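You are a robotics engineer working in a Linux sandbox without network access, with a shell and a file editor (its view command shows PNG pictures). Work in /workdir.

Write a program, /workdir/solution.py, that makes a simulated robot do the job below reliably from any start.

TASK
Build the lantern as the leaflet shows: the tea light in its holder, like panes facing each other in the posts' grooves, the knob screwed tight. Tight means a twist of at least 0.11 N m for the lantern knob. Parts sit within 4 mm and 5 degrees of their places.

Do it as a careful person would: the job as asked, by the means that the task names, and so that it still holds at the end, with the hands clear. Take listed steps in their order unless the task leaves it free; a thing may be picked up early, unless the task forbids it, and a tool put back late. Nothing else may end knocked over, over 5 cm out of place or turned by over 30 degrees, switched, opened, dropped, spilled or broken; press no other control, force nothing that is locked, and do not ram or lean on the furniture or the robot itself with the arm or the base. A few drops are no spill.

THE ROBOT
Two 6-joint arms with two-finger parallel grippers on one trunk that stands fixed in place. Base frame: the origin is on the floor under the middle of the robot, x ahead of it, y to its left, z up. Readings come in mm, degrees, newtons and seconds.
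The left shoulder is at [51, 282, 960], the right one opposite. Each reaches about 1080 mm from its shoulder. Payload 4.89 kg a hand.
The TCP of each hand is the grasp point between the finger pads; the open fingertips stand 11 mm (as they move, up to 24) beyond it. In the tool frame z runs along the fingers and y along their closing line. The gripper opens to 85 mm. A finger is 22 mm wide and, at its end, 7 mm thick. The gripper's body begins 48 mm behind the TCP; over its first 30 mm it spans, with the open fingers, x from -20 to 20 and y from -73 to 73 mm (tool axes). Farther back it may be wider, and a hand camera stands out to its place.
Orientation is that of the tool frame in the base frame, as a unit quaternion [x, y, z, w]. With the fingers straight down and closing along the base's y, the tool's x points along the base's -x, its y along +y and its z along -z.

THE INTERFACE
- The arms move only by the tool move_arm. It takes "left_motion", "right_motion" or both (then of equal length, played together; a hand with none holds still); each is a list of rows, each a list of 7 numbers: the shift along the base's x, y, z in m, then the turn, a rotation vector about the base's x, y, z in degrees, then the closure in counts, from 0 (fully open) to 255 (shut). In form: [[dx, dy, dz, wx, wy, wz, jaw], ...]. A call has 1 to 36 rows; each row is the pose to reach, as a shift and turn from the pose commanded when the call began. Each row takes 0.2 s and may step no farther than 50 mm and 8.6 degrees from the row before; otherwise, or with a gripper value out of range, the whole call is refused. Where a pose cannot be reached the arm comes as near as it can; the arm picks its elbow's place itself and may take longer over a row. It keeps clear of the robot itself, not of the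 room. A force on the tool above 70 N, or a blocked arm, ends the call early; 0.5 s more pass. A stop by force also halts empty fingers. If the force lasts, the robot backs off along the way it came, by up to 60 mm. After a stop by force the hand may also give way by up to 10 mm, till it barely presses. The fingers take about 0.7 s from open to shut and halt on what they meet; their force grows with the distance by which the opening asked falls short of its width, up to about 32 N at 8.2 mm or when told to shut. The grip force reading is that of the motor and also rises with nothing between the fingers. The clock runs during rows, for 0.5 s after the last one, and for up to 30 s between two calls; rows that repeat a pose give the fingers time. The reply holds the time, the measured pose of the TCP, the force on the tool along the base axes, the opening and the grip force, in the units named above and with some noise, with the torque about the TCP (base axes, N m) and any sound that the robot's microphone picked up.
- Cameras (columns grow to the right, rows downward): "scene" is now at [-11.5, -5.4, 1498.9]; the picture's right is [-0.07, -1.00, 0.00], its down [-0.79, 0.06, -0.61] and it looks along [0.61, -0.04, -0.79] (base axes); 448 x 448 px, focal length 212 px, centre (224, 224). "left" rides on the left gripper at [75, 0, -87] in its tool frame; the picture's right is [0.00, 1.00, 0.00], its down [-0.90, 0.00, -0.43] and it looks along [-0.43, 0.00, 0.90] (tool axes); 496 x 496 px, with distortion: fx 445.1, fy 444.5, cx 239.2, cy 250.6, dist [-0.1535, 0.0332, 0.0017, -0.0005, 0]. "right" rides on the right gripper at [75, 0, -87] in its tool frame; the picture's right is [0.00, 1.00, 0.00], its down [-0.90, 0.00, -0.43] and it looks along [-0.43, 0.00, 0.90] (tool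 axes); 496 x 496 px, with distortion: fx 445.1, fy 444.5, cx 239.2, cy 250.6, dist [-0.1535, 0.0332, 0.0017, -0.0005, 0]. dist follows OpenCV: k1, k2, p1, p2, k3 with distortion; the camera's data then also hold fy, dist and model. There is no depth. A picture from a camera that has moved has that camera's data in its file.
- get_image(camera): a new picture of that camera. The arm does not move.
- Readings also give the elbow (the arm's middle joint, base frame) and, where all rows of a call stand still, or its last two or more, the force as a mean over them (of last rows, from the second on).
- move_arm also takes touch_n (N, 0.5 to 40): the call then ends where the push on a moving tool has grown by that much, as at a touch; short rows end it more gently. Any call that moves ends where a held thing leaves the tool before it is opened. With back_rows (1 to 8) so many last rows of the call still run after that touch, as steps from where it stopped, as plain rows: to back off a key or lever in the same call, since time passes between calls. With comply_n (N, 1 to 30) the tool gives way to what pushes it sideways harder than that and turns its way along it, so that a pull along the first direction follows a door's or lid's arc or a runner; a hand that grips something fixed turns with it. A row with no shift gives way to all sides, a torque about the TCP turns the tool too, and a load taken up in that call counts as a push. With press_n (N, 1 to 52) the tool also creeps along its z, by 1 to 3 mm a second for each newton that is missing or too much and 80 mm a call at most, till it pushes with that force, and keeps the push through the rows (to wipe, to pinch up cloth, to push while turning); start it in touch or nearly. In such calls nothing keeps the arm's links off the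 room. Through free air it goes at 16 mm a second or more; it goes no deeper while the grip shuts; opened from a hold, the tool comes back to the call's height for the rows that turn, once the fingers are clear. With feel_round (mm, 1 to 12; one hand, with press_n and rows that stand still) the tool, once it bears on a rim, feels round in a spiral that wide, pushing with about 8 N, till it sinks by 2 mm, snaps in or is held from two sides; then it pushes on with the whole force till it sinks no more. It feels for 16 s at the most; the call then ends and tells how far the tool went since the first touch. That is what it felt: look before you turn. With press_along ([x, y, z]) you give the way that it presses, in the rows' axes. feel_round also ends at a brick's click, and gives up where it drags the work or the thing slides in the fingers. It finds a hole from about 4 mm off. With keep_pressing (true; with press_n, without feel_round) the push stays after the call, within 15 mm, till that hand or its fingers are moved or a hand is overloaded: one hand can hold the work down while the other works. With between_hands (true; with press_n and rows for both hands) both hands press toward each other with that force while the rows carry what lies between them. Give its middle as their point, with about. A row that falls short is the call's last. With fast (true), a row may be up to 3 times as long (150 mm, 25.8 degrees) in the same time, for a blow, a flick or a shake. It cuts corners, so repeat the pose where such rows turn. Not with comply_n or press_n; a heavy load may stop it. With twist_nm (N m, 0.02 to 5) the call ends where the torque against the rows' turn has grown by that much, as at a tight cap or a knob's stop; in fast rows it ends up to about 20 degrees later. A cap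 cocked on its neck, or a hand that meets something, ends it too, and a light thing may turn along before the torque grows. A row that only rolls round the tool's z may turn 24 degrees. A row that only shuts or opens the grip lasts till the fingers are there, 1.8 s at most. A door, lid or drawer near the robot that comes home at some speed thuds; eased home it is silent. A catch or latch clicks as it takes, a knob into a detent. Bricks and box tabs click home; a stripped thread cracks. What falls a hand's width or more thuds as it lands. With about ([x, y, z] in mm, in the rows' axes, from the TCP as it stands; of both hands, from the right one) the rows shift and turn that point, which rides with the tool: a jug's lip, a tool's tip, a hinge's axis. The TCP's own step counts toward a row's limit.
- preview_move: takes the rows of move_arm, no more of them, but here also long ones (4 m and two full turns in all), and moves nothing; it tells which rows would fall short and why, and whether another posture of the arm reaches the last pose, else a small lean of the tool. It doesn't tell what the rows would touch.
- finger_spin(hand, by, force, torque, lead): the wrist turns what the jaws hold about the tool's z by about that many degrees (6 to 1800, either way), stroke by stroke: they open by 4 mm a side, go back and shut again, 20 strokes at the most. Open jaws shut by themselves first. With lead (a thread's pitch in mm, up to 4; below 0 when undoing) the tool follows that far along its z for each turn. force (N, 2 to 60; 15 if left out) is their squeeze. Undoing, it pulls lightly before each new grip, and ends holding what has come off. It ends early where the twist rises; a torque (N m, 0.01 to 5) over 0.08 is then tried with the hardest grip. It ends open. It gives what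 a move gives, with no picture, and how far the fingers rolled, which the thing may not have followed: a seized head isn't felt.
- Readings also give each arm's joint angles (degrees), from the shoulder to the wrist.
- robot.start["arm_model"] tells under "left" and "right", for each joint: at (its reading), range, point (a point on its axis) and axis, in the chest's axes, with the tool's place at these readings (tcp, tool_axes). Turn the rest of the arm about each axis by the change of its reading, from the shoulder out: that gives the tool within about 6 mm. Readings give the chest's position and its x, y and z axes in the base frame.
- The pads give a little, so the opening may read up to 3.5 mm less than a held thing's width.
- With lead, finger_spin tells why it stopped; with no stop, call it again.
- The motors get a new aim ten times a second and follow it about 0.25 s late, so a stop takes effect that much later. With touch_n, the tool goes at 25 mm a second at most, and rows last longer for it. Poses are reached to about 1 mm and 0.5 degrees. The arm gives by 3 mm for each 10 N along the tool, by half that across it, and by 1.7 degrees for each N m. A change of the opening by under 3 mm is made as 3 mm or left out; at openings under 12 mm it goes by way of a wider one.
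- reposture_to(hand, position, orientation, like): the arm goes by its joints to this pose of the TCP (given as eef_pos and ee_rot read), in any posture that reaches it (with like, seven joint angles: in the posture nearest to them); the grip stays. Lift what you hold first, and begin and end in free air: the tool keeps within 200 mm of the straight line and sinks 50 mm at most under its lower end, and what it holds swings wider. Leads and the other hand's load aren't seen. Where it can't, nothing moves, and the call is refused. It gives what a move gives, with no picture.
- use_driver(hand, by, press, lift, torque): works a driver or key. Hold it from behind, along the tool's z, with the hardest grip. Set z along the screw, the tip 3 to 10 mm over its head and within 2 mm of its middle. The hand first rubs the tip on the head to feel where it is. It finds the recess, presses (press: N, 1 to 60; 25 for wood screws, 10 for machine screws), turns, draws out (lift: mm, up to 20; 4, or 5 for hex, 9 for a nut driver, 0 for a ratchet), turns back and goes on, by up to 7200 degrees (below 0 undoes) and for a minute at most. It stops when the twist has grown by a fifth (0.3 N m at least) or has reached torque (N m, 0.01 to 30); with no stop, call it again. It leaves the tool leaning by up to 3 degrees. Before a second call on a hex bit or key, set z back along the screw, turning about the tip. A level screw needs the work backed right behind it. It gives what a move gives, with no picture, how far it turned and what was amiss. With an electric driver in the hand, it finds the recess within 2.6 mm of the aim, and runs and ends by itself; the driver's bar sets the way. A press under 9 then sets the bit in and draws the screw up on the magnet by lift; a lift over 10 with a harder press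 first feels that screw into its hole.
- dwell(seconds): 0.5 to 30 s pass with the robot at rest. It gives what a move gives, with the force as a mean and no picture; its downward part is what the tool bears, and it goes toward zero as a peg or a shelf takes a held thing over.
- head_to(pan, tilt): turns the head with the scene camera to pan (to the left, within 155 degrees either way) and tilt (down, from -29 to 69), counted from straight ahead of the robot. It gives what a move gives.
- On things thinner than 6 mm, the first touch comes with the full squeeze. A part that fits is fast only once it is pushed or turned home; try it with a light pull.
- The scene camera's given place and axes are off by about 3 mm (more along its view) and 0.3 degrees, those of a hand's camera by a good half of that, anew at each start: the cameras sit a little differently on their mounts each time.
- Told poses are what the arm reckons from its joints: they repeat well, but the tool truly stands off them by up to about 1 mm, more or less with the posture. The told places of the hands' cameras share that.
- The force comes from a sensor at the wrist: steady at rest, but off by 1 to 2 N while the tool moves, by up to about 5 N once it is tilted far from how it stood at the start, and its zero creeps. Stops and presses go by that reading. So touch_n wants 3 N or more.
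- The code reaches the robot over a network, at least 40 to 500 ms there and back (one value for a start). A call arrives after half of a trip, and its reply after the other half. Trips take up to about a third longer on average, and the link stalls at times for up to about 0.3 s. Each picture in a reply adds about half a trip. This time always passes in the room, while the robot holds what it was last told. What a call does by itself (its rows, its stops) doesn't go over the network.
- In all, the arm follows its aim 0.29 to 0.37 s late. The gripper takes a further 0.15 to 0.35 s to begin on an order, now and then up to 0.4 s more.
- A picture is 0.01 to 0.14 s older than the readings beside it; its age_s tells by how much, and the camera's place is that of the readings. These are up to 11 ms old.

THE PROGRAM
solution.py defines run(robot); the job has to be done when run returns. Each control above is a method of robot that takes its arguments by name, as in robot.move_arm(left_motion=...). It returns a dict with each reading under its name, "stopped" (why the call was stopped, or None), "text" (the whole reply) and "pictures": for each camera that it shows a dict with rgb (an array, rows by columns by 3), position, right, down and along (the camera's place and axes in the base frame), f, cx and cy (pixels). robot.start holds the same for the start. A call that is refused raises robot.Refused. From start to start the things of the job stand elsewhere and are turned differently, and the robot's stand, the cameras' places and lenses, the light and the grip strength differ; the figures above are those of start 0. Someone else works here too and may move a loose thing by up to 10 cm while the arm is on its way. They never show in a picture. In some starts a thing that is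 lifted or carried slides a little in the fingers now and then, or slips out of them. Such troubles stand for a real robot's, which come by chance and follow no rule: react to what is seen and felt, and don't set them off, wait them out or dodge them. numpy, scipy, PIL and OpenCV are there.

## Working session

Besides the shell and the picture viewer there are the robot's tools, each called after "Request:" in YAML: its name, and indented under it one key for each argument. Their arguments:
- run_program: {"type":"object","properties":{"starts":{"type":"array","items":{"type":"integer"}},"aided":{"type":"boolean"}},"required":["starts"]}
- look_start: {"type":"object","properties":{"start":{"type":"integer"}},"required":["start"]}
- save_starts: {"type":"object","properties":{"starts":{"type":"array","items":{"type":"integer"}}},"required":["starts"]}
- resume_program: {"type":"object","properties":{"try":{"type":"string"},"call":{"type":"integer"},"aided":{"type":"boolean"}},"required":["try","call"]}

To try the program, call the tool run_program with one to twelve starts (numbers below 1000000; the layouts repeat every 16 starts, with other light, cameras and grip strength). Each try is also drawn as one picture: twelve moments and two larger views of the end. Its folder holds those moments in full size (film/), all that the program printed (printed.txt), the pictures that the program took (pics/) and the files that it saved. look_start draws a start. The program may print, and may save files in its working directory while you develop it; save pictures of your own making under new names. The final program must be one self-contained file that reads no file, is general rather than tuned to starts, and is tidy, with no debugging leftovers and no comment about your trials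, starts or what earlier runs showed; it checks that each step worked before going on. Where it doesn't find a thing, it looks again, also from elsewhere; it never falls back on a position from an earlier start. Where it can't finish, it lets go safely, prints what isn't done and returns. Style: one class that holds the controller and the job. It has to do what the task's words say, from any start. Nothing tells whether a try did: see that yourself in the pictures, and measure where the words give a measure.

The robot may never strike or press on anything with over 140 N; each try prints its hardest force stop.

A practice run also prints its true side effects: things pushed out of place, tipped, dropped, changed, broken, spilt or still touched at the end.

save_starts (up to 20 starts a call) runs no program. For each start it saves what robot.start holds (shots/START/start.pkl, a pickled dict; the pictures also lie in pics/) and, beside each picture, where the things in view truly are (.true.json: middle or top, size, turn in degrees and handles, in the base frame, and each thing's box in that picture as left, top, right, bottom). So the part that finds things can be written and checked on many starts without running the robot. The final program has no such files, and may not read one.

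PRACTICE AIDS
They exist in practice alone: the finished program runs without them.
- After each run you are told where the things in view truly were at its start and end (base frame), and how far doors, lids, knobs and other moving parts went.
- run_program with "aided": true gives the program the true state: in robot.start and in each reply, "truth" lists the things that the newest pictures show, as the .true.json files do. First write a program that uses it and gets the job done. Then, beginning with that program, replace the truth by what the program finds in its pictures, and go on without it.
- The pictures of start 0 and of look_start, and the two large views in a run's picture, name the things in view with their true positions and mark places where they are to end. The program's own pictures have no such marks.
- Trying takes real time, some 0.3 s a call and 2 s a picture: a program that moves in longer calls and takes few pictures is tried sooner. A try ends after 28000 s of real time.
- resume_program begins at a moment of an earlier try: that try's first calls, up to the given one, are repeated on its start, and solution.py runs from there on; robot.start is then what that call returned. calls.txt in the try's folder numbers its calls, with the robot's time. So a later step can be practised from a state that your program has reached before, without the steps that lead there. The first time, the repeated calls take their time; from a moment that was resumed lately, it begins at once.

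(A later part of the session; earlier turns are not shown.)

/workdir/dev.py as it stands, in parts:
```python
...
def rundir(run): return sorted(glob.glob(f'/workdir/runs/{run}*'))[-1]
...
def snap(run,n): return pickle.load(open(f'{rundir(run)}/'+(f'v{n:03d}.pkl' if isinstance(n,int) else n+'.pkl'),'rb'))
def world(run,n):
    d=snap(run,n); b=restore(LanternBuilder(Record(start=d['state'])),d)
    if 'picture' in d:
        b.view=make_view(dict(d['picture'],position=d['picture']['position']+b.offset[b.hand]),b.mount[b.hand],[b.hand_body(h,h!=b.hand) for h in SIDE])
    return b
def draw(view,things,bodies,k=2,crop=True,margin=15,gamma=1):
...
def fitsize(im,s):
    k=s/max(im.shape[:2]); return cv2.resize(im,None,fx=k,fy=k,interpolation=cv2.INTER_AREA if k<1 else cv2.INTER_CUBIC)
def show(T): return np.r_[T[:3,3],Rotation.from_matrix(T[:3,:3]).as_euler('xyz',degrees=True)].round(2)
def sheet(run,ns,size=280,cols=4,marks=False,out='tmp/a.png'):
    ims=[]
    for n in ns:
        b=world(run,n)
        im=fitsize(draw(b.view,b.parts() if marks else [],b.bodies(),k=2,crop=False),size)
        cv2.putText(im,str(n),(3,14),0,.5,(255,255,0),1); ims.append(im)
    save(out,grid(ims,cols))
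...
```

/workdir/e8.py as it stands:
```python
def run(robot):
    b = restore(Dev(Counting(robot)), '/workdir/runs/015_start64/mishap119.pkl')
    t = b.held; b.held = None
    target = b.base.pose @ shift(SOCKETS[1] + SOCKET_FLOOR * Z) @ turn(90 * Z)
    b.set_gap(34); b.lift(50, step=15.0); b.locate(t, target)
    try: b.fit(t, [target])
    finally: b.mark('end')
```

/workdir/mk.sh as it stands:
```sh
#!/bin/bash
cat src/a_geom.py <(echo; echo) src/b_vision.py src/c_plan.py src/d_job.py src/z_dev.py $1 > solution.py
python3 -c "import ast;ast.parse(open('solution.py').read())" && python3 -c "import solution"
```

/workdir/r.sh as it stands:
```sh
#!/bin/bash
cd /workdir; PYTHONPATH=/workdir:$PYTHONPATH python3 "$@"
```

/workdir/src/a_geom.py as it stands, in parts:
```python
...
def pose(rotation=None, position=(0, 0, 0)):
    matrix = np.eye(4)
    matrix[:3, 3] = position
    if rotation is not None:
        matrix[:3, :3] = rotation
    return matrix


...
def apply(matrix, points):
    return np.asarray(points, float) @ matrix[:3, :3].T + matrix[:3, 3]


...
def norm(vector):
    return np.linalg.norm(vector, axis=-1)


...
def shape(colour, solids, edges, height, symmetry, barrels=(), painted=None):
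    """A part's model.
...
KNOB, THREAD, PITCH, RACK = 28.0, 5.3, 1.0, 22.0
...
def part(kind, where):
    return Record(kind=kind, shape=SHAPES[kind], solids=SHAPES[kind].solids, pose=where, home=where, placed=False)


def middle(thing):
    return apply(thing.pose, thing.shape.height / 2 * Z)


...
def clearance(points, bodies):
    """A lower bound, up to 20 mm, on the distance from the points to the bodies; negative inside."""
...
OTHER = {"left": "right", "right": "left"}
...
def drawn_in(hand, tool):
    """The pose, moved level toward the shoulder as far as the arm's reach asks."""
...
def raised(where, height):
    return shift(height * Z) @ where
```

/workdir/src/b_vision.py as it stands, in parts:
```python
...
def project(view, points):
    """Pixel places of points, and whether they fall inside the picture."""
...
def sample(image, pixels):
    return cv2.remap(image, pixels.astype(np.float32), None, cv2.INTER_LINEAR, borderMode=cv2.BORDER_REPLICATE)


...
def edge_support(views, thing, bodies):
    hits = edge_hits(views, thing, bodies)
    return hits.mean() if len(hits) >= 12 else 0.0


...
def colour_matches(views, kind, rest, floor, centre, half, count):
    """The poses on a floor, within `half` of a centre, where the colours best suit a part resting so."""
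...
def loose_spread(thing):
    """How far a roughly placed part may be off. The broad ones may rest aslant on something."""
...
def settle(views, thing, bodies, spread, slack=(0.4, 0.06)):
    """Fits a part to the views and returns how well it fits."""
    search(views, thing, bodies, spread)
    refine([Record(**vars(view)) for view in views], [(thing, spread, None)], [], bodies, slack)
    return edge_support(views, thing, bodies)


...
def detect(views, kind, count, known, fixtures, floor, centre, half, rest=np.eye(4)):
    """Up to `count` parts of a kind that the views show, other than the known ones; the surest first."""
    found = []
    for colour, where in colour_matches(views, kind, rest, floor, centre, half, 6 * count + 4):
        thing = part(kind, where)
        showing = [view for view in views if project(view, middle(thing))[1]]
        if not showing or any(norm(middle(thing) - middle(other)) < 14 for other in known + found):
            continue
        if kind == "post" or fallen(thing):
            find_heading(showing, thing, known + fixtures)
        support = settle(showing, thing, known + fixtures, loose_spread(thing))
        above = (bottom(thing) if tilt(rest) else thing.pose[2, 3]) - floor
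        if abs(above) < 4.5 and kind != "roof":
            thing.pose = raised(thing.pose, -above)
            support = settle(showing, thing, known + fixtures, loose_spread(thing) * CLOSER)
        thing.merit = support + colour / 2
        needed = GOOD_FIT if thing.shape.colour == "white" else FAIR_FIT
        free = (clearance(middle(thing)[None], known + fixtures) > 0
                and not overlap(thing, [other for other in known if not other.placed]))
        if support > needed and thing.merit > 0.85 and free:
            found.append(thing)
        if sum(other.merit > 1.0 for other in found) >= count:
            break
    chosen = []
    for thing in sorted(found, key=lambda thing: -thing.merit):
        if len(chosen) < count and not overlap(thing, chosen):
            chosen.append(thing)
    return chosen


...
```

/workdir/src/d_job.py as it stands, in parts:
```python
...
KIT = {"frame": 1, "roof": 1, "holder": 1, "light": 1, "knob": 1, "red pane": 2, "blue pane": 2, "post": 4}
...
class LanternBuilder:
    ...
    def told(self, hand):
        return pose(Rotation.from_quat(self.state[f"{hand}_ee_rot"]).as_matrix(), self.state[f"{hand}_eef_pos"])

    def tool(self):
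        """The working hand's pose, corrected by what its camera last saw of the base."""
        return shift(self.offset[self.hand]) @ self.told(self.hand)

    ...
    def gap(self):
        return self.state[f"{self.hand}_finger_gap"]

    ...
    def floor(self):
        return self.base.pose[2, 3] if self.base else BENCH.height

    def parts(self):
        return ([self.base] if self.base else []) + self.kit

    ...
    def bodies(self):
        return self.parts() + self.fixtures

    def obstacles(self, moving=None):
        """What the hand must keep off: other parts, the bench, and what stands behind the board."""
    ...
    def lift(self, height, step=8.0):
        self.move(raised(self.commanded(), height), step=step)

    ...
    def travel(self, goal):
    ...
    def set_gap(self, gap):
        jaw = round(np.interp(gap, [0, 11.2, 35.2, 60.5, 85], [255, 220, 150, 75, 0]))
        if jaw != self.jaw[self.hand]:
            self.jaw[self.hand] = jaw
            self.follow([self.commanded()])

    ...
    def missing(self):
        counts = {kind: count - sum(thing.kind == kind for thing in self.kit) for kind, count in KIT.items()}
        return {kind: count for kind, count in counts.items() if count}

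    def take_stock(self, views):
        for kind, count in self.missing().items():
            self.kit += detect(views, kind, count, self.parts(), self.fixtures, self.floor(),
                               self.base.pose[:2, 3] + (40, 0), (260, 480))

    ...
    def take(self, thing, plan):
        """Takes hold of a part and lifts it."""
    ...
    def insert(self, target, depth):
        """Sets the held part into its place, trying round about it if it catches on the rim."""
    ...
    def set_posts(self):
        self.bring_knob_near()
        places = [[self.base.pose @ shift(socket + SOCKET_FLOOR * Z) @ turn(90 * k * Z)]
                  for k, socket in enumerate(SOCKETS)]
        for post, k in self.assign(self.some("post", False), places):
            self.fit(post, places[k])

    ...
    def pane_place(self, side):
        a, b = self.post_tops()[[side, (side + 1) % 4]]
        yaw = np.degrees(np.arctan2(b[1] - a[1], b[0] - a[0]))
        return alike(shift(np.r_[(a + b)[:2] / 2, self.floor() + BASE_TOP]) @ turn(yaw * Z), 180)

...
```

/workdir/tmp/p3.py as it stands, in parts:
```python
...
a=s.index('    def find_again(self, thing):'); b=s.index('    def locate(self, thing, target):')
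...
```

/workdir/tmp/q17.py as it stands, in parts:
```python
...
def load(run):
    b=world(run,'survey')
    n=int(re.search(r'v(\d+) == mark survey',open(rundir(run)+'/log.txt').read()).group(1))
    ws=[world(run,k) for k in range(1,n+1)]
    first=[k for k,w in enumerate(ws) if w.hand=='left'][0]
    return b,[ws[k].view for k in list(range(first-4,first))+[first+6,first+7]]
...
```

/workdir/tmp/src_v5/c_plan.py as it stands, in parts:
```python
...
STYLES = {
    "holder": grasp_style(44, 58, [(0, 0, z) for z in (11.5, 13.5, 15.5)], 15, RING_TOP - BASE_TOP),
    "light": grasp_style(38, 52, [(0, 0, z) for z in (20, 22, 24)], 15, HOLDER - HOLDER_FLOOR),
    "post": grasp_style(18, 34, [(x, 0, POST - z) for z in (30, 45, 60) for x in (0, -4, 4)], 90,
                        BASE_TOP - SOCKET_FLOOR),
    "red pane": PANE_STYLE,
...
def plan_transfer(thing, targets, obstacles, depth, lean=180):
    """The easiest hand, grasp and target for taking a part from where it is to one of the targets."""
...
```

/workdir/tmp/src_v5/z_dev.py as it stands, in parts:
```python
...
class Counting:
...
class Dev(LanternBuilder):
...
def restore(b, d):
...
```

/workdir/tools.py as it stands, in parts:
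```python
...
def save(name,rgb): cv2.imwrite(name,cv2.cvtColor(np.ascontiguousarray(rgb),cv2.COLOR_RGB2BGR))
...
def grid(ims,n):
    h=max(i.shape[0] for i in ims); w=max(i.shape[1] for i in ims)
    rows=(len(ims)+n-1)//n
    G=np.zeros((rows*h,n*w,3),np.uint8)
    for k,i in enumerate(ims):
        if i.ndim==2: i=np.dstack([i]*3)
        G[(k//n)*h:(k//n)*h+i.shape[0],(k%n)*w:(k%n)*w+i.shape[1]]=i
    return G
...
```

```bash
cd /workdir && grep -h -o "RESULT.*" runs/030*/log.txt | sort | uniq -c; grep -B2 -A1 "left the tool" runs/030*/log.txt | cut -c1-200; cat > tmp/q26.py <<'E'
from dev import *
ims=[]
for run in ('030_start22','030_start25'):
    n=len(glob.glob(rundir(run)+'/v*.pkl')); print(run,n)
    for k in (8,9,10,11,n-4,n-3):
        b=world(run,k); im=fitsize(draw(b.view,[],[],k=2,crop=False),270); cv2.putText(im,f'{run[-2:]} {k}',(3,14),0,.5,(255,255,0),1); ims.append(im)
    for t in world(run,n).kit: print(t.kind,show(t.pose))
save('tmp/a.png',grid(ims,6))
E
./r.sh tmp/q26.py
```

```text
      1 RESULT FAIL knob the knob could not be set in
      1 RESULT FAIL light the light is out of reach
      1 RESULT FAIL red pane the red pane is lost
     20 RESULT ok blue pane
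      9 RESULT ok frame
     10 RESULT ok holder
      8 RESULT ok knob
      9 RESULT ok light
     40 RESULT ok post
     19 RESULT ok red pane
      9 RESULT ok roof
runs/030_start20/log.txt-[1354] c716 v254 sight roof 0.98 [ 0.16 -0.06 -0.3   0.02  0.08  0.03]
runs/030_start20/log.txt-[1360] c719 v255 sight roof 0.89 [ 0.01  0.38 -0.01 -0.06 -0.1  -0.01]
runs/030_start20/log.txt:   !! 721 stopped in row 5 (right hand): the held thing left the tool; the commanded pose is now the measured one []
runs/030_start20/log.txt-[1364] c721 v255 gap 0.0 10.9 [864.3, -323.2, 866.4]
--
runs/030_start24/log.txt-[954] c480 v169 sight red pane 1.0 [-0.03 -0.56  0.    0.02  0.11 -0.04]
runs/030_start24/log.txt-[958] c482 v169 gap 2.8 34.0 [863.8, 189.6, 902.0]
runs/030_start24/log.txt:   !! 483 stopped in row 11 (left hand): the held thing left the tool; the commanded pose is now the measured one ['heard: thud']
runs/030_start24/log.txt-[961] c483 v169 MISHAP RuntimeError: a part slipped out of the fingers 0.0 [799.9, -62.2, 1036.0]
--
runs/030_start26/log.txt-[1080] c541 v187 sight frame 0.99 [ 0.17 -0.09  0.04 -0.12 -0.25 -0.01]
runs/030_start26/log.txt-[1084] c543 v187 gap 27.9 43.9 [706.8, -251.0, 830.3]
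runs/030_start26/log.txt:   !! 544 stopped in row 7 (right hand): the held thing left the tool; the commanded pose is now the measured one ['heard: thud']
runs/030_start26/log.txt-[1087] c544 v187 MISHAP RuntimeError: a part slipped out of the fingers 0.0 [711.7, -207.4, 964.9]
--
runs/030_start26/log.txt-[1211] c618 v213 sight roof 0.93 [ 0.26  0.12 -0.17  0.05 -0.14 -0.01]
runs/030_start26/log.txt-[1216] c621 v214 sight roof 0.95 [-0.29 -0.19  0.02 -0.17 -0.08  0.  ]
runs/030_start26/log.txt:   !! 623 stopped in row 5 (right hand): the held thing left the tool; the commanded pose is now the measured one []
runs/030_start26/log.txt-[1221] c623 v214 gap 0.0 35.4 [875.3, -303.6, 867.4]
--
runs/030_start26/log.txt-[1245] c638 v219 sight roof 0.97 [ 0.1  -0.15  0.12 -0.2  -0.09  0.  ]
runs/030_start26/log.txt-[1250] c640 v219 gap 36.0 43.9 [875.2, -302.4, 868.8]
runs/030_start26/log.txt:   !! 641 stopped in row 4 (right hand): the held thing left the tool; the commanded pose is now the measured one []
runs/030_start26/log.txt-[1252] c641 v219 MISHAP RuntimeError: a part slipped out of the fingers 11.7 [875.9, -302.3, 976.0]
--
runs/030_start27/log.txt-[1336] c759 v268 sight knob 0.97 [ 0.    0.29 -0.08 -0.02  0.15  0.  ]
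runs/030_start27/log.txt-[1340] c761 v268 gap 27.6 27.6 [855.6, -49.7, 835.3]
runs/030_start27/log.txt:   !! 762 stopped in row 6 (right hand): the held thing left the tool; the commanded pose is now the measured one []
runs/030_start27/log.txt-[1342] c762 v268 MISHAP RuntimeError: a part slipped out of the fingers 0.0 [823.0, -65.5, 1029.4]
030_start22 25
frame [ 708.49 -353.43  769.16   -0.45    0.41   -0.38]
holder [ 715.89 -233.68  769.06    0.2    -0.52    0.  ]
light [ 796.87 -233.69  769.1     0.09   -0.21   -0.  ]
knob [ 978.21 -245.83  758.96   -0.12    0.34   -0.  ]
red pane [813.14 235.13 769.12   3.77  -0.02  89.81]
red pane [881.11 100.39 769.12  -1.4   -0.07  89.92]
blue pane [813.04 100.37 769.12   3.68   0.1   89.76]
blue pane [877.84 235.33 769.16   0.98  -0.04  89.59]
post [707.01 166.01 769.12   0.02   0.01 179.22]
post [706.63 110.89 769.12   0.02  -0.07 -89.49]
post [706.94 221.24 769.12   0.1    0.14 -89.15]
post [706.74  56.08 769.12  -0.04  -0.1    0.38]
030_start25 25
frame [ 605.14 -303.85  768.85   -0.79    0.22   -0.41]
roof [ 856.67 -248.47  765.29    2.04    3.53   10.84]
holder [657.89  60.02 768.74  -0.43  -0.11   0.  ]
knob [797.09 -43.43 768.53   0.2   -0.08   0.  ]
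red pane [716.31 286.   768.73  -0.58  -0.39  90.1 ]
red pane [778.37 149.72 768.73  -2.04   0.04  90.02]
blue pane [778.86 286.03 768.72  -2.1   -0.23  89.98]
blue pane [715.97 149.77 768.72  -0.57   0.09  89.93]
post [602.59 215.57 768.72   0.06  -0.15 179.62]
post [602.37 162.64 768.74  -0.19   0.8  -90.41]
post [603.34 106.46 768.72   0.29  -0.09   0.31]
post [603.71 270.97 768.72   0.38   0.1  -90.17]
```

View /workdir/tmp/a.png

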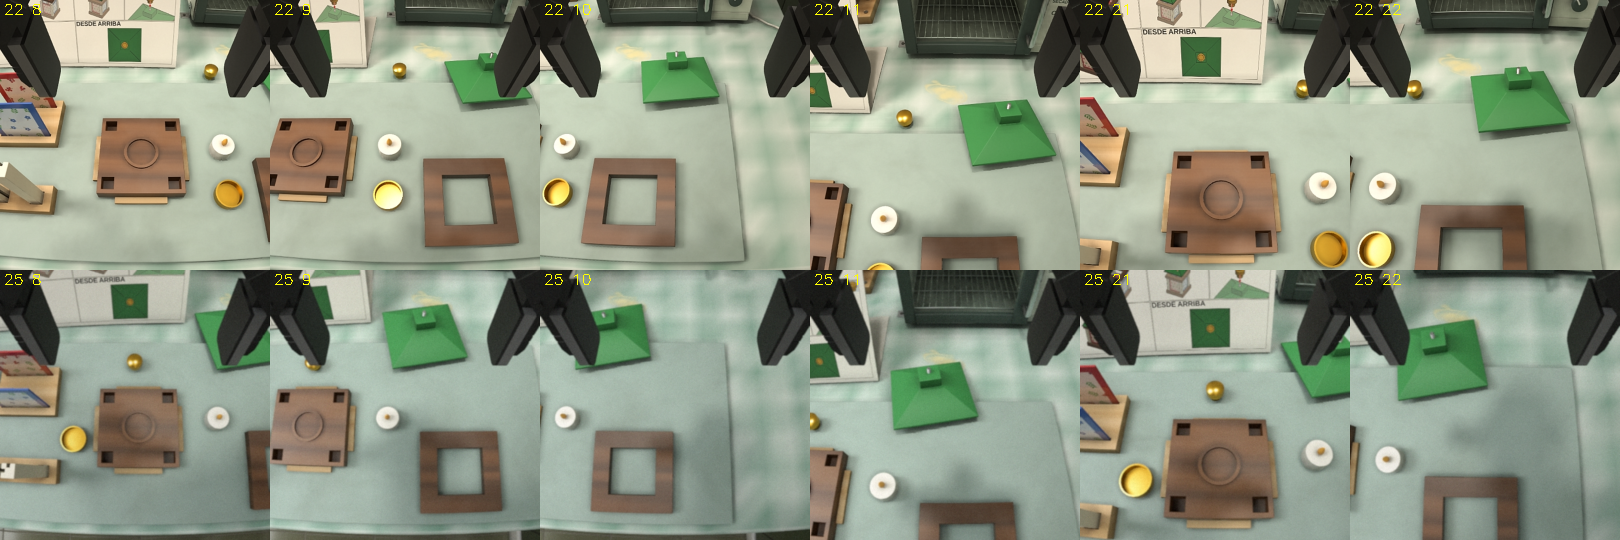

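```bash
cd /workdir && cat > tmp/q27.py <<'E'
from dev import *
for run,kind in (('030_start22','roof'),('030_start25','light')):
    b=world(run,25)
    for ns in ([8,9,10,11,18,19],[8,9,10,11,18,19,20,21,22,23,24,25]):
        views=[world(run,n).view for n in ns]
        print(run,ns)
        for colour,where in colour_matches(views,kind,np.eye(4),b.floor(),b.base.pose[:2,3]+(40,0),(260,480),10)[:5]:
            t=part(kind,where); showing=[v for v in views if project(v,middle(t))[1]]
            s=settle(showing,t,b.bodies(),loose_spread(t))
            print('  ',round(colour,2),show(where),len(showing),round(s,2),show(t.pose),[round(edge_support([v],t,b.bodies()),2) for v in showing])
E
./r.sh tmp/q27.py
```

```text
030_start22 [8, 9, 10, 11, 18, 19]
   0.8 [ 951.38 -420.03  769.12    0.      0.     15.  ] 3 0.51 [ 950.87 -422.04  760.93    2.55    3.49    8.31] [np.float64(0.56), np.float64(0.51), np.float64(0.47)]
   0.38 [1047.38  -57.03  769.12    0.      0.      0.  ] 5 0.54 [1061.3   -46.09  773.42    2.89   -7.82    0.77] [np.float64(0.62), np.float64(0.36), np.float64(0.38), np.float64(0.62), np.float64(0.36)]
   0.38 [1047.38  -78.03  769.12    0.      0.      0.  ] 5 0.48 [1061.62  -80.99  772.82    2.81   -8.01    0.79] [np.float64(0.49), np.float64(0.41), np.float64(0.55), np.float64(0.51), np.float64(0.34)]
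030_start22 [8, 9, 10, 11, 18, 19, 20, 21, 22, 23, 24, 25]
   0.91 [ 951.38 -420.03  769.12    0.      0.     15.  ] 5 0.52 [ 946.98 -421.5   765.54    2.53    3.87    8.16] [np.float64(0.49), np.float64(0.58), np.float64(0.45), np.float64(0.58), np.float64(0.51)]
   0.42 [1047.38  -57.03  769.12    0.      0.      0.  ] 7 0.53 [1060.32  -48.06  772.55    1.3    -5.91   -0.69] [np.float64(0.59), np.float64(0.26), np.float64(0.39), np.float64(0.56), np.float64(0.41), np.float64(0.6), np.float64(0.56)]
   0.42 [1047.38  -78.03  769.12    0.      0.      0.  ] 7 0.45 [1060.75  -83.6   771.53    0.73   -5.99   -1.3 ] [np.float64(0.49), np.float64(0.4), np.float64(0.46), np.float64(0.41), np.float64(0.31), np.float64(0.46), np.float64(0.52)]
030_start25 [8, 9, 10, 11, 18, 19]
   0.88 [ 694.77 -184.64  768.72    0.      0.      0.  ] 4 0.64 [ 693.27 -184.64  769.41   -0.39    0.12    0.  ] [np.float64(0.37), np.float64(0.85), np.float64(0.54), np.float64(0.81)]
   0.42 [ 898.77 -127.64  768.72    0.      0.      0.  ] 5 0.34 [ 902.97 -126.03  771.83    1.27   -0.05   -0.  ] [np.float64(0.28), np.float64(0.41), 0.0, np.float64(0.35), 0.0]
   0.38 [898.77 -88.64 768.72   0.     0.     0.  ] 4 0.34 [906.49 -89.05 765.49  -0.71   0.09  -0.  ] [np.float64(0.33), np.float64(0.31), np.float64(0.32), np.float64(0.41)]
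   0.36 [ 976.77 -109.64  768.72    0.      0.      0.  ] 5 0.24 [ 972.05 -106.68  774.83    1.14    0.39    0.  ] [np.float64(0.07), np.float64(0.31), 0.0, np.float64(0.49), np.float64(0.28)]
   0.35 [895.77  22.36 768.72   0.     0.     0.  ] 4 0.32 [901.69  18.37 765.98   0.14  -0.47  -0.  ] [np.float64(0.4), 0.0, np.float64(0.23), 0.0]
030_start25 [8, 9, 10, 11, 18, 19, 20, 21, 22, 23, 24, 25]
   0.94 [ 694.77 -184.64  768.72    0.      0.      0.  ] 8 0.5 [ 693.21 -184.8   769.03   -0.41    0.02   -0.  ] [np.float64(0.42), np.float64(0.86), np.float64(0.51), np.float64(0.65), np.float64(0.33), np.float64(0.43), np.float64(0.3), np.float64(0.58)]
   0.41 [ 898.77 -124.64  768.72    0.      0.      0.  ] 9 0.36 [ 903.86 -125.91  770.66    0.15    0.75    0.  ] [np.float64(0.28), np.float64(0.38), 0.0, np.float64(0.32), 0.0, np.float64(0.33), np.float64(0.31), np.float64(0.56), np.float64(0.69)]
   0.4 [895.77 -88.64 768.72   0.     0.     0.  ] 7 0.36 [906.69 -89.06 766.58  -0.91  -0.26   0.  ] [np.float64(0.34), np.float64(0.33), np.float64(0.32), np.float64(0.43), np.float64(0.39), np.float64(0.43), 0.0]
   0.4 [892.77  19.36 768.72   0.     0.     0.  ] 8 0.35 [900.59  17.91 768.78   0.11  -0.24  -0.  ] [np.float64(0.4), 0.0, np.float64(0.2), 0.0, 0.0, np.float64(0.37), np.float64(0.36), np.float64(0.42)]
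   0.39 [ 934.77 -250.64  768.72    0.      0.      0.  ] 6 0.27 [ 932.86 -256.33  767.72   -0.38    0.33   -0.  ] [0.0, np.float64(0.26), np.float64(0.39), np.float64(0.27), 0.0, np.float64(0.16)]
```

```bash
cd /workdir && cat > tmp/q28.py <<'E'
from dev import *
for s in (22,25):
    for d in sorted(glob.glob(f'runs/0*_start{s}/v019.pkl')):
        run=d.split('/')[1]; b=world(run,19)
        print(run,'base',show(b.base.pose),'R',show(b.mount['right']),'L',show(b.mount['left']),b.offset['left'])
E
./r.sh tmp/q28.py
cat > tmp/q29.py <<'E'
from dev import *
ims=[]
for run in ('030_start22','030_start25'):
    b=world(run,8)
    for n in range(1,8):
        w=world(run,n); v=w.view; v.camera=v.told@b.mount['right']
        print(run,n,round(edge_support([v],b.base,[]),2),show(w.tool()))
        ims.append(fitsize(draw(v,[b.base],[],k=2),230))
save('tmp/a.png',grid(ims,7))
E
./r.sh tmp/q29.py
```

```text
029_start22 base [781.16 -98.95 769.03   0.26   0.12  -0.31] R [ 1.46 -0.14  1.26 -0.02  0.09  0.28] L [ 0.44 -0.03  0.19 -0.29  0.04  0.02] [ 0.79  1.82 -0.44]
030_start22 base [781.38 -99.03 769.12   0.26   0.1   -0.3 ] R [ 1.48 -0.43  1.18 -0.05  0.11  0.27] L [ 0.71 -0.05  0.34 -0.3   0.02  0.08] [ 1.09  1.64 -0.19]
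029_start25 base [677.82 -49.66 768.62  -0.09   0.14  -0.4 ] R [-0.2  -2.15 -4.08 -0.13  0.02  0.17] L [-0.01 -0.33 -1.67 -0.18  0.    0.16] [-1.29 -0.24 -1.12]
030_start25 base [677.77 -49.64 768.72  -0.09   0.15  -0.46] R [-0.09 -2.16 -4.22 -0.14 -0.01  0.25] L [-0.1  -0.39 -1.67 -0.18  0.01  0.12] [-1.12 -0.13 -1.02]
030_start22 1 1.0 [ 599.   -100.   1085.1  -179.66    4.93 -179.99]
030_start22 2 1.0 [ 709.9  -100.4   971.5  -179.66    4.93 -179.99]
030_start22 3 0.98 [ 696.4   -83.6   975.3  -155.03  -10.02 -119.91]
030_start22 4 0.99 [ 687.   -116.9   993.3   155.25  -10.1   120.13]
030_start22 5 0.98 [ 816.7  -200.    965.3  -154.81  -39.92   60.  ]
030_start22 6 0.99 [ 815.3  -161.6   971.5  -179.93    4.93  -59.8 ]
030_start22 7 1.0 [713.1  -19.9  965.   154.95 -40.04  -0.1 ]
030_start25 1 0.96 [ 599.    -99.7  1085.7   179.99    4.81  179.77]
030_start25 2 0.97 [ 659.3   -49.8   978.6  -179.98   -9.87  179.77]
030_start25 3 0.93 [ 597.3   -32.7   970.6  -155.04  -10.   -119.97]
030_start25 4 0.94 [ 729.4  -133.3  1041.6  -179.91  -40.18  120.07]
030_start25 5 0.97 [620.7   55.1  949.2  179.95  19.92 120.04]
030_start25 6 0.95 [ 716.   -110.6   966.8   179.95    5.13  -59.96]
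030_start25 7 0.96 [ 686.3   -39.9   940.5  -179.97  -10.07   59.82]
```

```bash
cd /workdir && ls shots | tr '\n' ' '; cat > tmp/q30.py <<'E'
from dev import *
ims=[]
for run,kind,ns in (('030_start22','roof',(9,10,11,22)),('030_start25','light',(8,9,10,11)),('030_start25','roof',(9,10,11,22))):
    b=world(run,25); views=[world(run,n).view for n in (8,9,10,11,18,19)]
    colour,where=colour_matches(views,kind,np.eye(4),b.floor(),b.base.pose[:2,3]+(40,0),(260,480),10)[0]
    t=part(kind,where); showing=[v for v in views if project(v,middle(t))[1]]; others=[o for o in b.bodies() if getattr(o,'kind','')!=kind]
    for k in range(3): print(run,kind,round(settle(showing,t,others,loose_spread(t)),2),show(t.pose))
    t.pose=where; settle(showing,t,others,loose_spread(t))
    for n in ns: ims.append(fitsize(draw(world(run,n).view,[t],others,k=4),300))
save('tmp/a.png',grid(ims,4))
E
./r.sh tmp/q30.py
```

```text
0 1 10 11 12 13 14 15 2 3 4 5 6 7 8 9 030_start22 roof 0.51 [ 950.87 -422.04  760.93    2.55    3.49    8.31]
030_start22 roof 0.83 [ 952.33 -421.08  768.95    1.88   11.85    7.86]
030_start22 roof 0.82 [ 952.38 -421.1   768.89    1.89   11.84    7.86]
030_start25 light 0.64 [ 693.27 -184.64  769.41   -0.39    0.12    0.  ]
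030_start25 light 0.64 [ 693.16 -184.64  769.44   -0.4     0.37   -0.  ]
030_start25 light 0.65 [ 693.09 -184.65  769.47   -0.4     0.53   -0.  ]
030_start25 roof 0.61 [ 856.67 -248.47  765.29    2.04    3.53   10.84]
030_start25 roof 0.58 [ 858.21 -248.44  762.56    1.96    2.81   10.74]
030_start25 roof 0.77 [ 861.4  -247.67  766.45    1.6     9.4    10.48]
```

View /workdir/tmp/a.png

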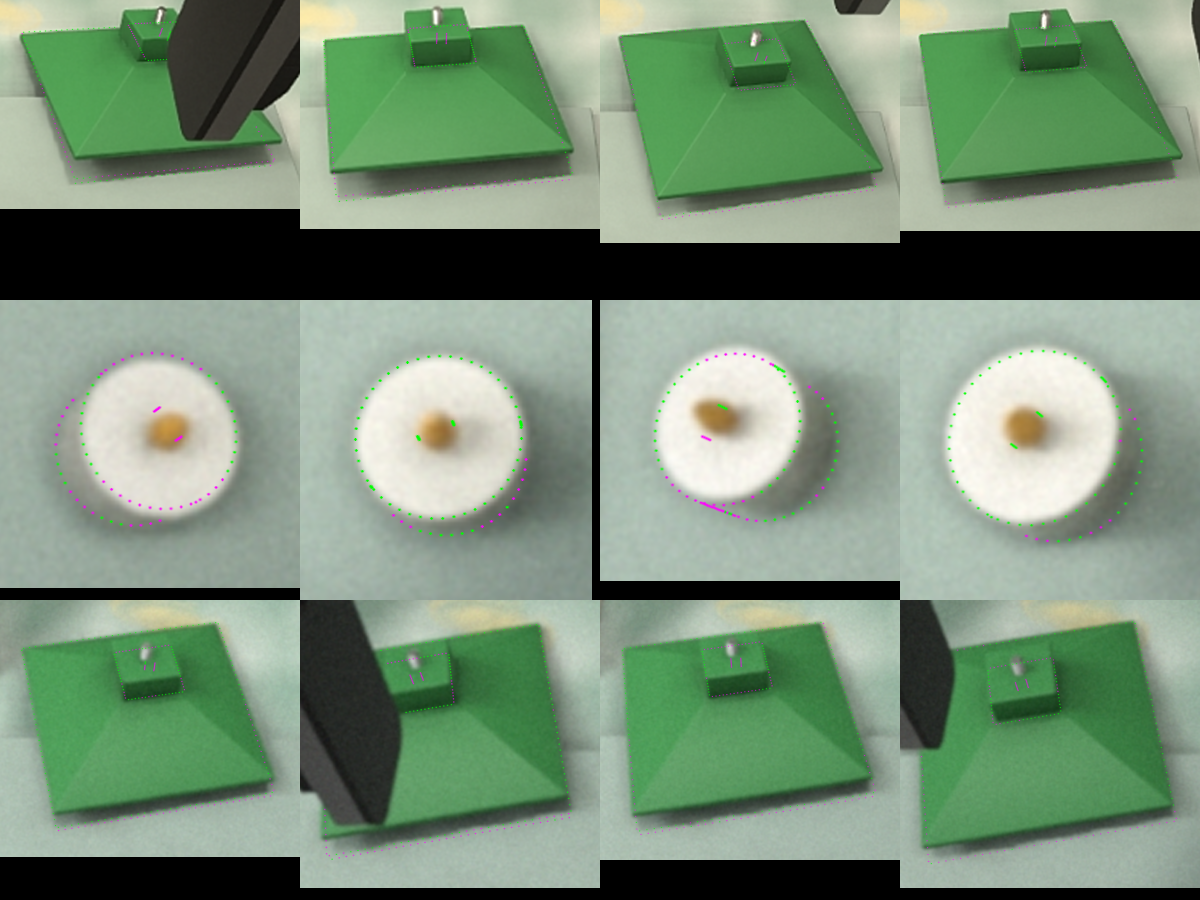

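```bash
cd /workdir && cp -r src tmp/src_v6 && ls shots/0/pics && python - <<'E'
import json
d=json.load(open('/workdir/shots/9/pics/'+[f for f in __import__('os').listdir('/workdir/shots/9/pics') if 'scene.true' in f][0]))
print(str(d)[:600])
E
cat > tmp/q31.py <<'E'
from dev import *
import re, json, sys
from multiprocessing import Pool
NAMES={'tea light holder':'holder','battery tea light':'light','lantern post':'post','berry pane':'red pane','blue flower pane':'blue pane','lantern top frame':'frame','lantern roof':'roof','lantern knob':'knob'}
def truth(start):
    out=[]
    for f in glob.glob(f'/workdir/shots/{start%16}/pics/*scene.true.json'):
        d=json.load(open(f)); d=d if isinstance(d,list) else d['things']
        out+=[(NAMES[t['name']],np.array(t['middle'])) for t in d if t['name'] in NAMES]
    return out
runs=[]
for f in sorted(glob.glob('runs/02[3-9]*/v019.pkl')+glob.glob('runs/030*/v019.pkl')):
    run=f.split('/')[1]
    if snap(run,13)['hand']=='left' and snap(run,11)['hand']=='right' and snap(run,12)['hand']=='left': runs.append(run)
runs=list({r.split('_')[1]:r for r in runs}.values())
def go(run):
    b=world(run,19); views=[world(run,n).view for n in (8,9,10,11,18,19)]; tr=truth(int(run.split('start')[1]))
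    rows=[]; t0=time.time(); b.take_stock(views); dt=time.time()-t0
    for t in b.kit:
        err=min([norm(middle(t)[:2]-m[:2]) for k,m in tr if k==t.kind] or [-1]); rows.append((t.kind,t.support,t.merit,err,run))
    false=[]
    for kind in KIT:
        for t in detect(views,kind,1,b.parts(),b.fixtures,b.floor(),b.base.pose[:2,3]+(40,0),(260,480)): false.append((run,kind,round(t.support,2),round(t.merit,2),middle(t).round()))
    return rows,b.missing(),false,run,dt
if __name__=='__main__':
    runs=runs[::int(sys.argv[1])] if sys.argv[1].isdigit() else sys.argv[1:]
    with Pool(2) as P: res=P.map(go,runs)
    rows=[r for x in res for r in x[0]]
    print(len(runs),'runs; time',np.mean([x[4] for x in res]).round(1),'missing',[(x[3],x[1]) for x in res if x[1]])
    for kind in KIT:
        r=[x for x in rows if x[0]==kind]; s=sorted(r,key=lambda x:x[1])[:3]; e=max(r,key=lambda x:x[3])
        print(f'{kind:10} support median {np.median([x[1] for x in r]):.2f} lowest',[(round(x[1],2),x[4][-3:]) for x in s],'min merit %.2f'%min(x[2] for x in r),'err med %.1f max %.1f'%(np.median([x[3] for x in r]),e[3]),e[4])
    f=[f for x in res for f in x[2]]; print('spare false finds',len(f),sorted(f,key=lambda x:-x[3])[:6])
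E
sed -i 's/        thing.merit = support + colour \/ 2/        thing.merit = support + colour \/ 2; thing.support = support/' src/b_vision.py
time ./r.sh tmp/q31.py 1 2>&1 | sed 's/np.float64//g; s/np.float32//g'
```

```text
000_left.json
000_left.png
000_left.true.json
000_right.json
000_right.png
000_right.true.json
000_scene.json
000_scene.png
000_scene.true.json
{'time_s': 0.0, 'things': [{'name': 'tea light holder', 'centre': [660.0, 60.0, 776.0], 'size': [44.0, 44.0, 15.0], 'yaw': 77.0, 'tilt': 0, 'foot_top_z': [769.0, 784.0], 'box': [200, 247, 209, 255]}, {'name': 'battery tea light', 'centre': [695.0, -185.0, 790.0], 'size': [38.0, 38.0, 42.0], 'yaw': -90.0, 'tilt': 0, 'foot_top_z': [769.0, 811.0], 'box': [247, 240, 255, 248]}, {'name': 'lantern post', 'centre': [605.0, 105.0, 836.0], 'size': [18.0, 18.0, 135.0], 'yaw': 0.0, 'tilt': 0, 'foot_top_z': [769.0, 904.0], 'box': [190, 241, 197, 260]}, {'name': 'lantern post', 'centre': [605.0, 160.0, 836
multiprocessing.pool.RemoteTraceback: 
"""
Traceback (most recent call last):
  File "/workdir/tmp/q31.py", line 17, in go
    b=world(run,19); views=[world(run,n).view for n in (8,9,10,11,18,19)]; tr=truth(int(run.split('start')[1]))
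                                                                              ~~~~~^^^^^^^^^^^^^^^^^^^^^^^^^^^^
  File "/workdir/tmp/q31.py", line 9, in truth
    out+=[(NAMES[t['name']],np.array(t['middle'])) for t in d if t['name'] in NAMES]
                                     ~^^^^^^^^^^
KeyError: 'middle'
"""

The above exception was the direct cause of the following exception:

Traceback (most recent call last):
  File "/workdir/tmp/q31.py", line 27, in <module>
    with Pool(2) as P: res=P.map(go,runs)
                           ~~~~~^^^^^^^^^
KeyError: 'middle'
real	0m1.411s
user	0m1.331s
sys	0m0.223s
```

```bash
cd /workdir && sed -i "s/t\['middle'\]/t['centre']/" tmp/q31.py && time ./r.sh tmp/q31.py 1 2>&1 | sed 's/np.float64//g; s/np.float32//g'
```

```text
Still running in the background as job /tmp/bash_jobs.1000/2098486057ca (pid 10436).
```

```bash
cd /workdir && cat /tmp/bash_jobs.1000/2098486057ca/stdout /tmp/bash_jobs.1000/2098486057ca/stderr; ps aux | grep q31 | head; cat r.sh
```

```text
agent    10439  0.0  0.1   5260  4220 ?        S    09:54   0:00 /bin/bash ./r.sh tmp/q31.py 1
agent    10671  0.0  0.0   4320  2684 ?        S    10:14   0:00 grep q31
#!/bin/bash
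cd /workdir; PYTHONPATH=/workdir:$PYTHONPATH python3 "$@"
```

```bash
cd /workdir && grep -h -B5 "left the tool" runs/028_start152/log.txt runs/028_start168/log.txt runs/030_start24/log.txt | grep -E "plan|left the" | cut -c1-170; grep -E "^ *(482|483)\b" runs/030_start24/calls.txt | cut -c1-600; cat > tmp/q32.py <<'E'
from dev import *
for run,name,tk in (('030_start24','mishap483',None),('028_start152','mishap319',None),('028_start168','mishap290',None)):
    b=world(run,name); print(run,b.hand,b.state[b.hand+'_joint angles'],b.state[b.hand+'_elbow'],show(b.tool()),'other',b.state[OTHER[b.hand]+'_eef_pos'])
    print('  held',show(b.held.pose),'clear',[(o.kind,round(clearance(apply(b.held.pose,b.held.shape.skin),[o]),1)) for o in b.kit if o.placed])
E
./r.sh tmp/q32.py;  for f in runs/0*/log.txt; do s=$(echo $f | sed 's/.*start\([0-9]*\).*/\1/'); if [ $((s%16)) = 8 ]; then echo "$f $(grep -c 'left the tool' $f) $(grep -E 'plan red pane' $f | awk '{print $7,$8,$9,$10,$11,$12}' | tr '\n' '|')"; fi; done
```

```text
[586] c307 v118 plan red pane left 43 [ 868.06  192.    866.97 -178.42   23.99   90.75] [ 780.5  -150.51  793.44    0.      0.     90.05]
   !! 319 stopped in row 11 (left hand): the held thing left the tool; the commanded pose is now the measured one ['heard: thud']
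[509] c276 v107 plan red pane left 36 [ 867.3   192.2   866.28 -179.21   23.91   90.5 ] [ 829.57  -99.87  792.72    0.      0.   -179.88]
   !! 290 stopped in row 4 (left hand): the held thing left the tool; the commanded pose is now the measured one ['heard: thud']
[932] c470 v166 plan red pane left 43 [ 867.7   191.8   866.3  -178.37   24.14   90.53] [ 780.11 -150.43  792.8     0.      0.     89.79]
   !! 483 stopped in row 11 (left hand): the held thing left the tool; the commanded pose is now the measured one ['heard: thud']
482 958.0 s move_arm
483 961.4 s move_arm
030_start24 left [18.1, 51.7, 0.0, 35.3, 94.4, 67.1, -70.6] [374.9, 310.1, 1224.0] [ 800.27  -61.24 1035.49 -179.71   24.     89.81] other [429.9, -429.9, 1099.6]
  held [799.78 -68.41 937.78   0.27   0.    89.69] clear [('holder', 20.0), ('light', 20.0), ('blue pane', 20.0), ('blue pane', 20.0), ('post', 20.0), ('post', 20.0), ('post', 20.0), ('post', 20.0)]
028_start152 left [17.5, 50.9, 0.0, 36.7, 95.3, 67.3, -70.8] [371.9, 314.1, 1228.1] [ 803.65  -52.58 1036.03 -179.98   23.84   90.09] other [429.1, -430.3, 1099.6]
  held [803.64 -59.58 938.21   0.02  -0.16  90.08] clear [('holder', 20.0), ('light', 20.0), ('blue pane', 20.0), ('blue pane', 20.0), ('post', 20.0), ('post', 20.0), ('post', 20.0), ('post', 20.0)]
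028_start168 left [26.5, 52.6, 0.0, 35.6, 107.8, 97.9, 17.2] [359.1, 263.0, 1218.1] [ 824.94  -72.77 1036.75  178.47   21.03  171.79] other [429.3, -429.9, 1099.6]
  held [827.95 -70.69 937.87  -1.43  -2.96 172.41] clear [('holder', 20.0), ('light', 20.0), ('blue pane', 20.0), ('post', 20.0), ('post', 20.0), ('post', 20.0), ('post', 20.0)]
runs/014_start56/log.txt 1 left 58 [ 927.74 58.95 874.44|left 63 [868.25 179.56 863.95 178.91|
runs/015_start72/log.txt 0 left 60 [ 867.73 180.63 863.32|left 58 [926.92 59.66 873.93 178.76|
runs/017_start88/log.txt 1 left 60 [ 867.74 179.56 863.66|
runs/018_start104/log.txt 0 left 38 [ 866.75 191.72 866.23|left 54 [926.14 60.95 863.59 179.9|right 53 [ 862.29 42. 867.27|
runs/018_start120/log.txt 0 left 38 [ 866.6 192. 866.51|left 54 [ 926.68 61.6 863.84|right 50 [867.58 42.78 866.69 177.76|
runs/026_start136/log.txt 0 
runs/027_start136/log.txt 1 left 39 [ 866.94 192.45 866.62|left 54 [ 926.34 61.68 863.96|right 51 [ 860.43 42.2 866.5|right 51 [866.01 42.68 866.69 178.43|
runs/027_start152/log.txt 1 
runs/028_start152/log.txt 1 left 43 [ 868.06 192. 866.97|right 5 [ 726.92 36.33 873.|left 138 [ 980.06 143.09 864.39|right 6 [ 723.05 111.05 872.49|left 59 [ 960.98 74.5 874.9|right 5 [ 742.63 3.05 875.86|right 50 [ 970.11 39.11 876.07|
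runs/028_start168/log.txt 1 left 36 [ 867.3 192.2 866.28|left 62 [982.83 -23.47 874.42 176.51|right 14 [ 759.35 -66.91 867.61|
runs/030_start24/log.txt 1 left 43 [ 867.7 191.8 866.3|right 29 [ 821.76 62.72 875.94|left 58 [ 927.56 61.09 863.66|right 52 [865.36 42.6 866.5 179.98|
```

```bash
cd /workdir && grep "mark set_posts" runs/027_start136/log.txt runs/018_start104/log.txt; cat e7.py e8.py 2>/dev/null | head -20; cat /tmp/bash_jobs.1000/2098486057ca/stdout
```

```text
runs/027_start136/log.txt:[524] c251 v96 == mark set_posts real 829
runs/018_start104/log.txt:[446] c251 v96 == mark set_posts real 683
def run(robot):
    b = restore(Dev(Counting(robot,367)),'/workdir/runs/011_start32/end.pkl')
    h=b.hand; knob=b.the('knob'); roof=b.the('roof')
    def see():
        v=b.look(); s=settle([v],knob,b.bodies(),np.array([1,1,2,2,2,1e-3]),(.05,.01)); s2=settle([v],roof,b.bodies(),np.array([1,1,1,1,1,3]),(.05,.01)); print('knob',round(s,2),show(inverse(roof.pose)@knob.pose),'roof',show(roof.pose))
    def tell(r): print([l for l in r['text'].split('\n') if not l.startswith(('left_','right_','chest','head','left j','right j'))], r['stopped'], r[h+'_eef_pos'], r[h+'_ee_rot'], r[h+'_ft_force'], r[h+'_ft_torque'], r[h+'_finger_gap'], r[h+'_joint angles'][-1])
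    def centre():
        goal=shift(np.r_[knob.pose[:2,3],knob.pose[2,3]+17+18])@pointing(0,0)
        b.move(goal,step=10)
    for tq in (0.16,0.16):
        see(); centre()
        tell(b.update(b.robot.finger_spin(hand=h,by=540,force=15,torque=tq,lead=1.0))); b.aim[h]=b.told(h)
    see(); centre(); b.set_gap(0); tell(b.state)
    for k in range(10):
        b.follow([b.commanded()@turn(2*Z)]); b.follow([b.commanded()]*3); print(k, b.state[h+'_ft_torque'], b.state[h+'_joint angles'][-1])
        if abs(b.state[h+'_ft_torque'][2])>.3: break
    b.set_gap(44); see()
    b.move(raised(b.commanded(),60))
    b.mark('end')
def run(robot):
```

```bash
cd /workdir && cat > e14.py <<'E'
def run(robot):
    b = restore(Dev(Counting(robot)), '/workdir/runs/027_start136/set_posts.pkl')
    pane = min((t for t in b.kit if t.kind == 'red pane'), key=lambda t: t.pose[0, 3])
    targets = min((b.pane_place(k) for k in range(4)), key=lambda p: p[0][0, 3])
    plan = plan_transfer(pane, targets, b.obstacles(pane), STYLES[pane.kind].depth)
    print(plan.hand, show(pane.pose @ plan.grasp), show(plan.target))
    try:
        for k in range(4):
            b.take(pane, plan)
            b.travel(drawn_in(b.hand, raised(plan.target, plan.depth + 28) @ inverse(b.grip)))
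            print(k, 'there', b.gap(), b.state[b.hand + '_joint angles'])
            b.insert(pane.home, RACK); b.held = None; b.set_gap(26); b.lift(50, step=15.0); pane.pose = pane.home
    except RuntimeError as e: print('FAILED', e, b.state[b.hand + '_eef_pos'])
E
./mk.sh e14.py
```

```text
(no output)
```

Request:
resume_program:
  try: "027_start136"
  call: 251

```text
start 136: the program ran to its end; ended at 730 s after 116 calls; force stops 0; side effects: lantern pane0 is still touched; picture: runs/031_start136/film.png
truly, at the start (base frame, mm): tea light holder middle [696.0, -102.0, 776.0], turned 121.0 degrees; battery tea light middle [845.0, -285.0, 790.0], turned -90.0 degrees; lantern post middle [755.0, 5.0, 836.0], turned 0.0 degrees; lantern post middle [755.0, 60.0, 836.0], turned -90.0 degrees; lantern post middle [755.0, 115.0, 836.0], turned -180.0 degrees; lantern post middle [755.0, 170.0, 836.0], turned -90.0 degrees; berry pane middle [866.0, 185.0, 821.0], turned -90.0 degrees; blue flower pane middle [866.0, 50.0, 821.0], turned -90.0 degrees; berry pane middle [926.0, 50.0, 821.0], turned -90.0 degrees; blue flower pane middle [926.0, 185.0, 821.0], turned -90.0 degrees; lantern top frame middle [757.0, -405.0, 777.0], turned -90.0 degrees; lantern roof middle [990.0, -401.0, 803.0], turned -78.0 degrees; lantern knob middle [932.0, -77.0, 783.0], turned -180.0 degrees; lantern base middle [830.0, -150.0, 783.0], turned -90.0 degrees; lantern work board middle [835.0, -150.0, 775.0], turned -90.0 degrees
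truly, at the end (base frame, mm): tea light holder middle [830.0, -150.0, 800.0], turned 121.0 degrees; battery tea light middle [831.0, -150.0, 817.0], turned -89.0 degrees; lantern post middle [780.0, -200.0, 842.0], turned 0.0 degrees; lantern post middle [880.0, -100.0, 842.0], turned 180.0 degrees; lantern post middle [880.0, -200.0, 842.0], turned 90.0 degrees; lantern post middle [780.0, -100.0, 842.0], turned -90.0 degrees; berry pane middle [868.0, 177.0, 849.0], turned -90.0 degrees; blue flower pane middle [867.0, 50.0, 821.0], turned -90.0 degrees; berry pane middle [927.0, 50.0, 821.0], turned -90.0 degrees; blue flower pane middle [927.0, 185.0, 821.0], turned -90.0 degrees; lantern top frame middle [757.0, -405.0, 777.0], turned -90.0 degrees; lantern roof middle [990.0, -401.0, 803.0], turned -78.0 degrees; lantern knob middle [695.0, -101.0, 783.0], turned -179.0 degrees; lantern base middle [830.0, -150.0, 783.0], turned -90.0 degrees; lantern work board middle [835.0, -150.0, 775.0], turned -90.0 degrees; paint cup middle [1120.0, 250.0, 790.0], turned -90.0 degrees
truly, parts that move: drying box door turns from 0 (shut) to 110 (open) degrees: 0 at the start, 0 to 0 on the way, 0 at the end
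left [ 866.94  192.45  866.62 -179.07   23.99   90.32] [ 779.13 -150.73  793.07    0.      0.     90.11]
0 there 2.9 [23.8, 57.3, 0.0, 25.5, 93.1, 68.1, -64.1]
1 there 2.9 [23.9, 58.0, 0.0, 24.2, 92.6, 68.1, -64.0]
FAILED the red pane would not go in [868.6, 176.1, 896.0]
```

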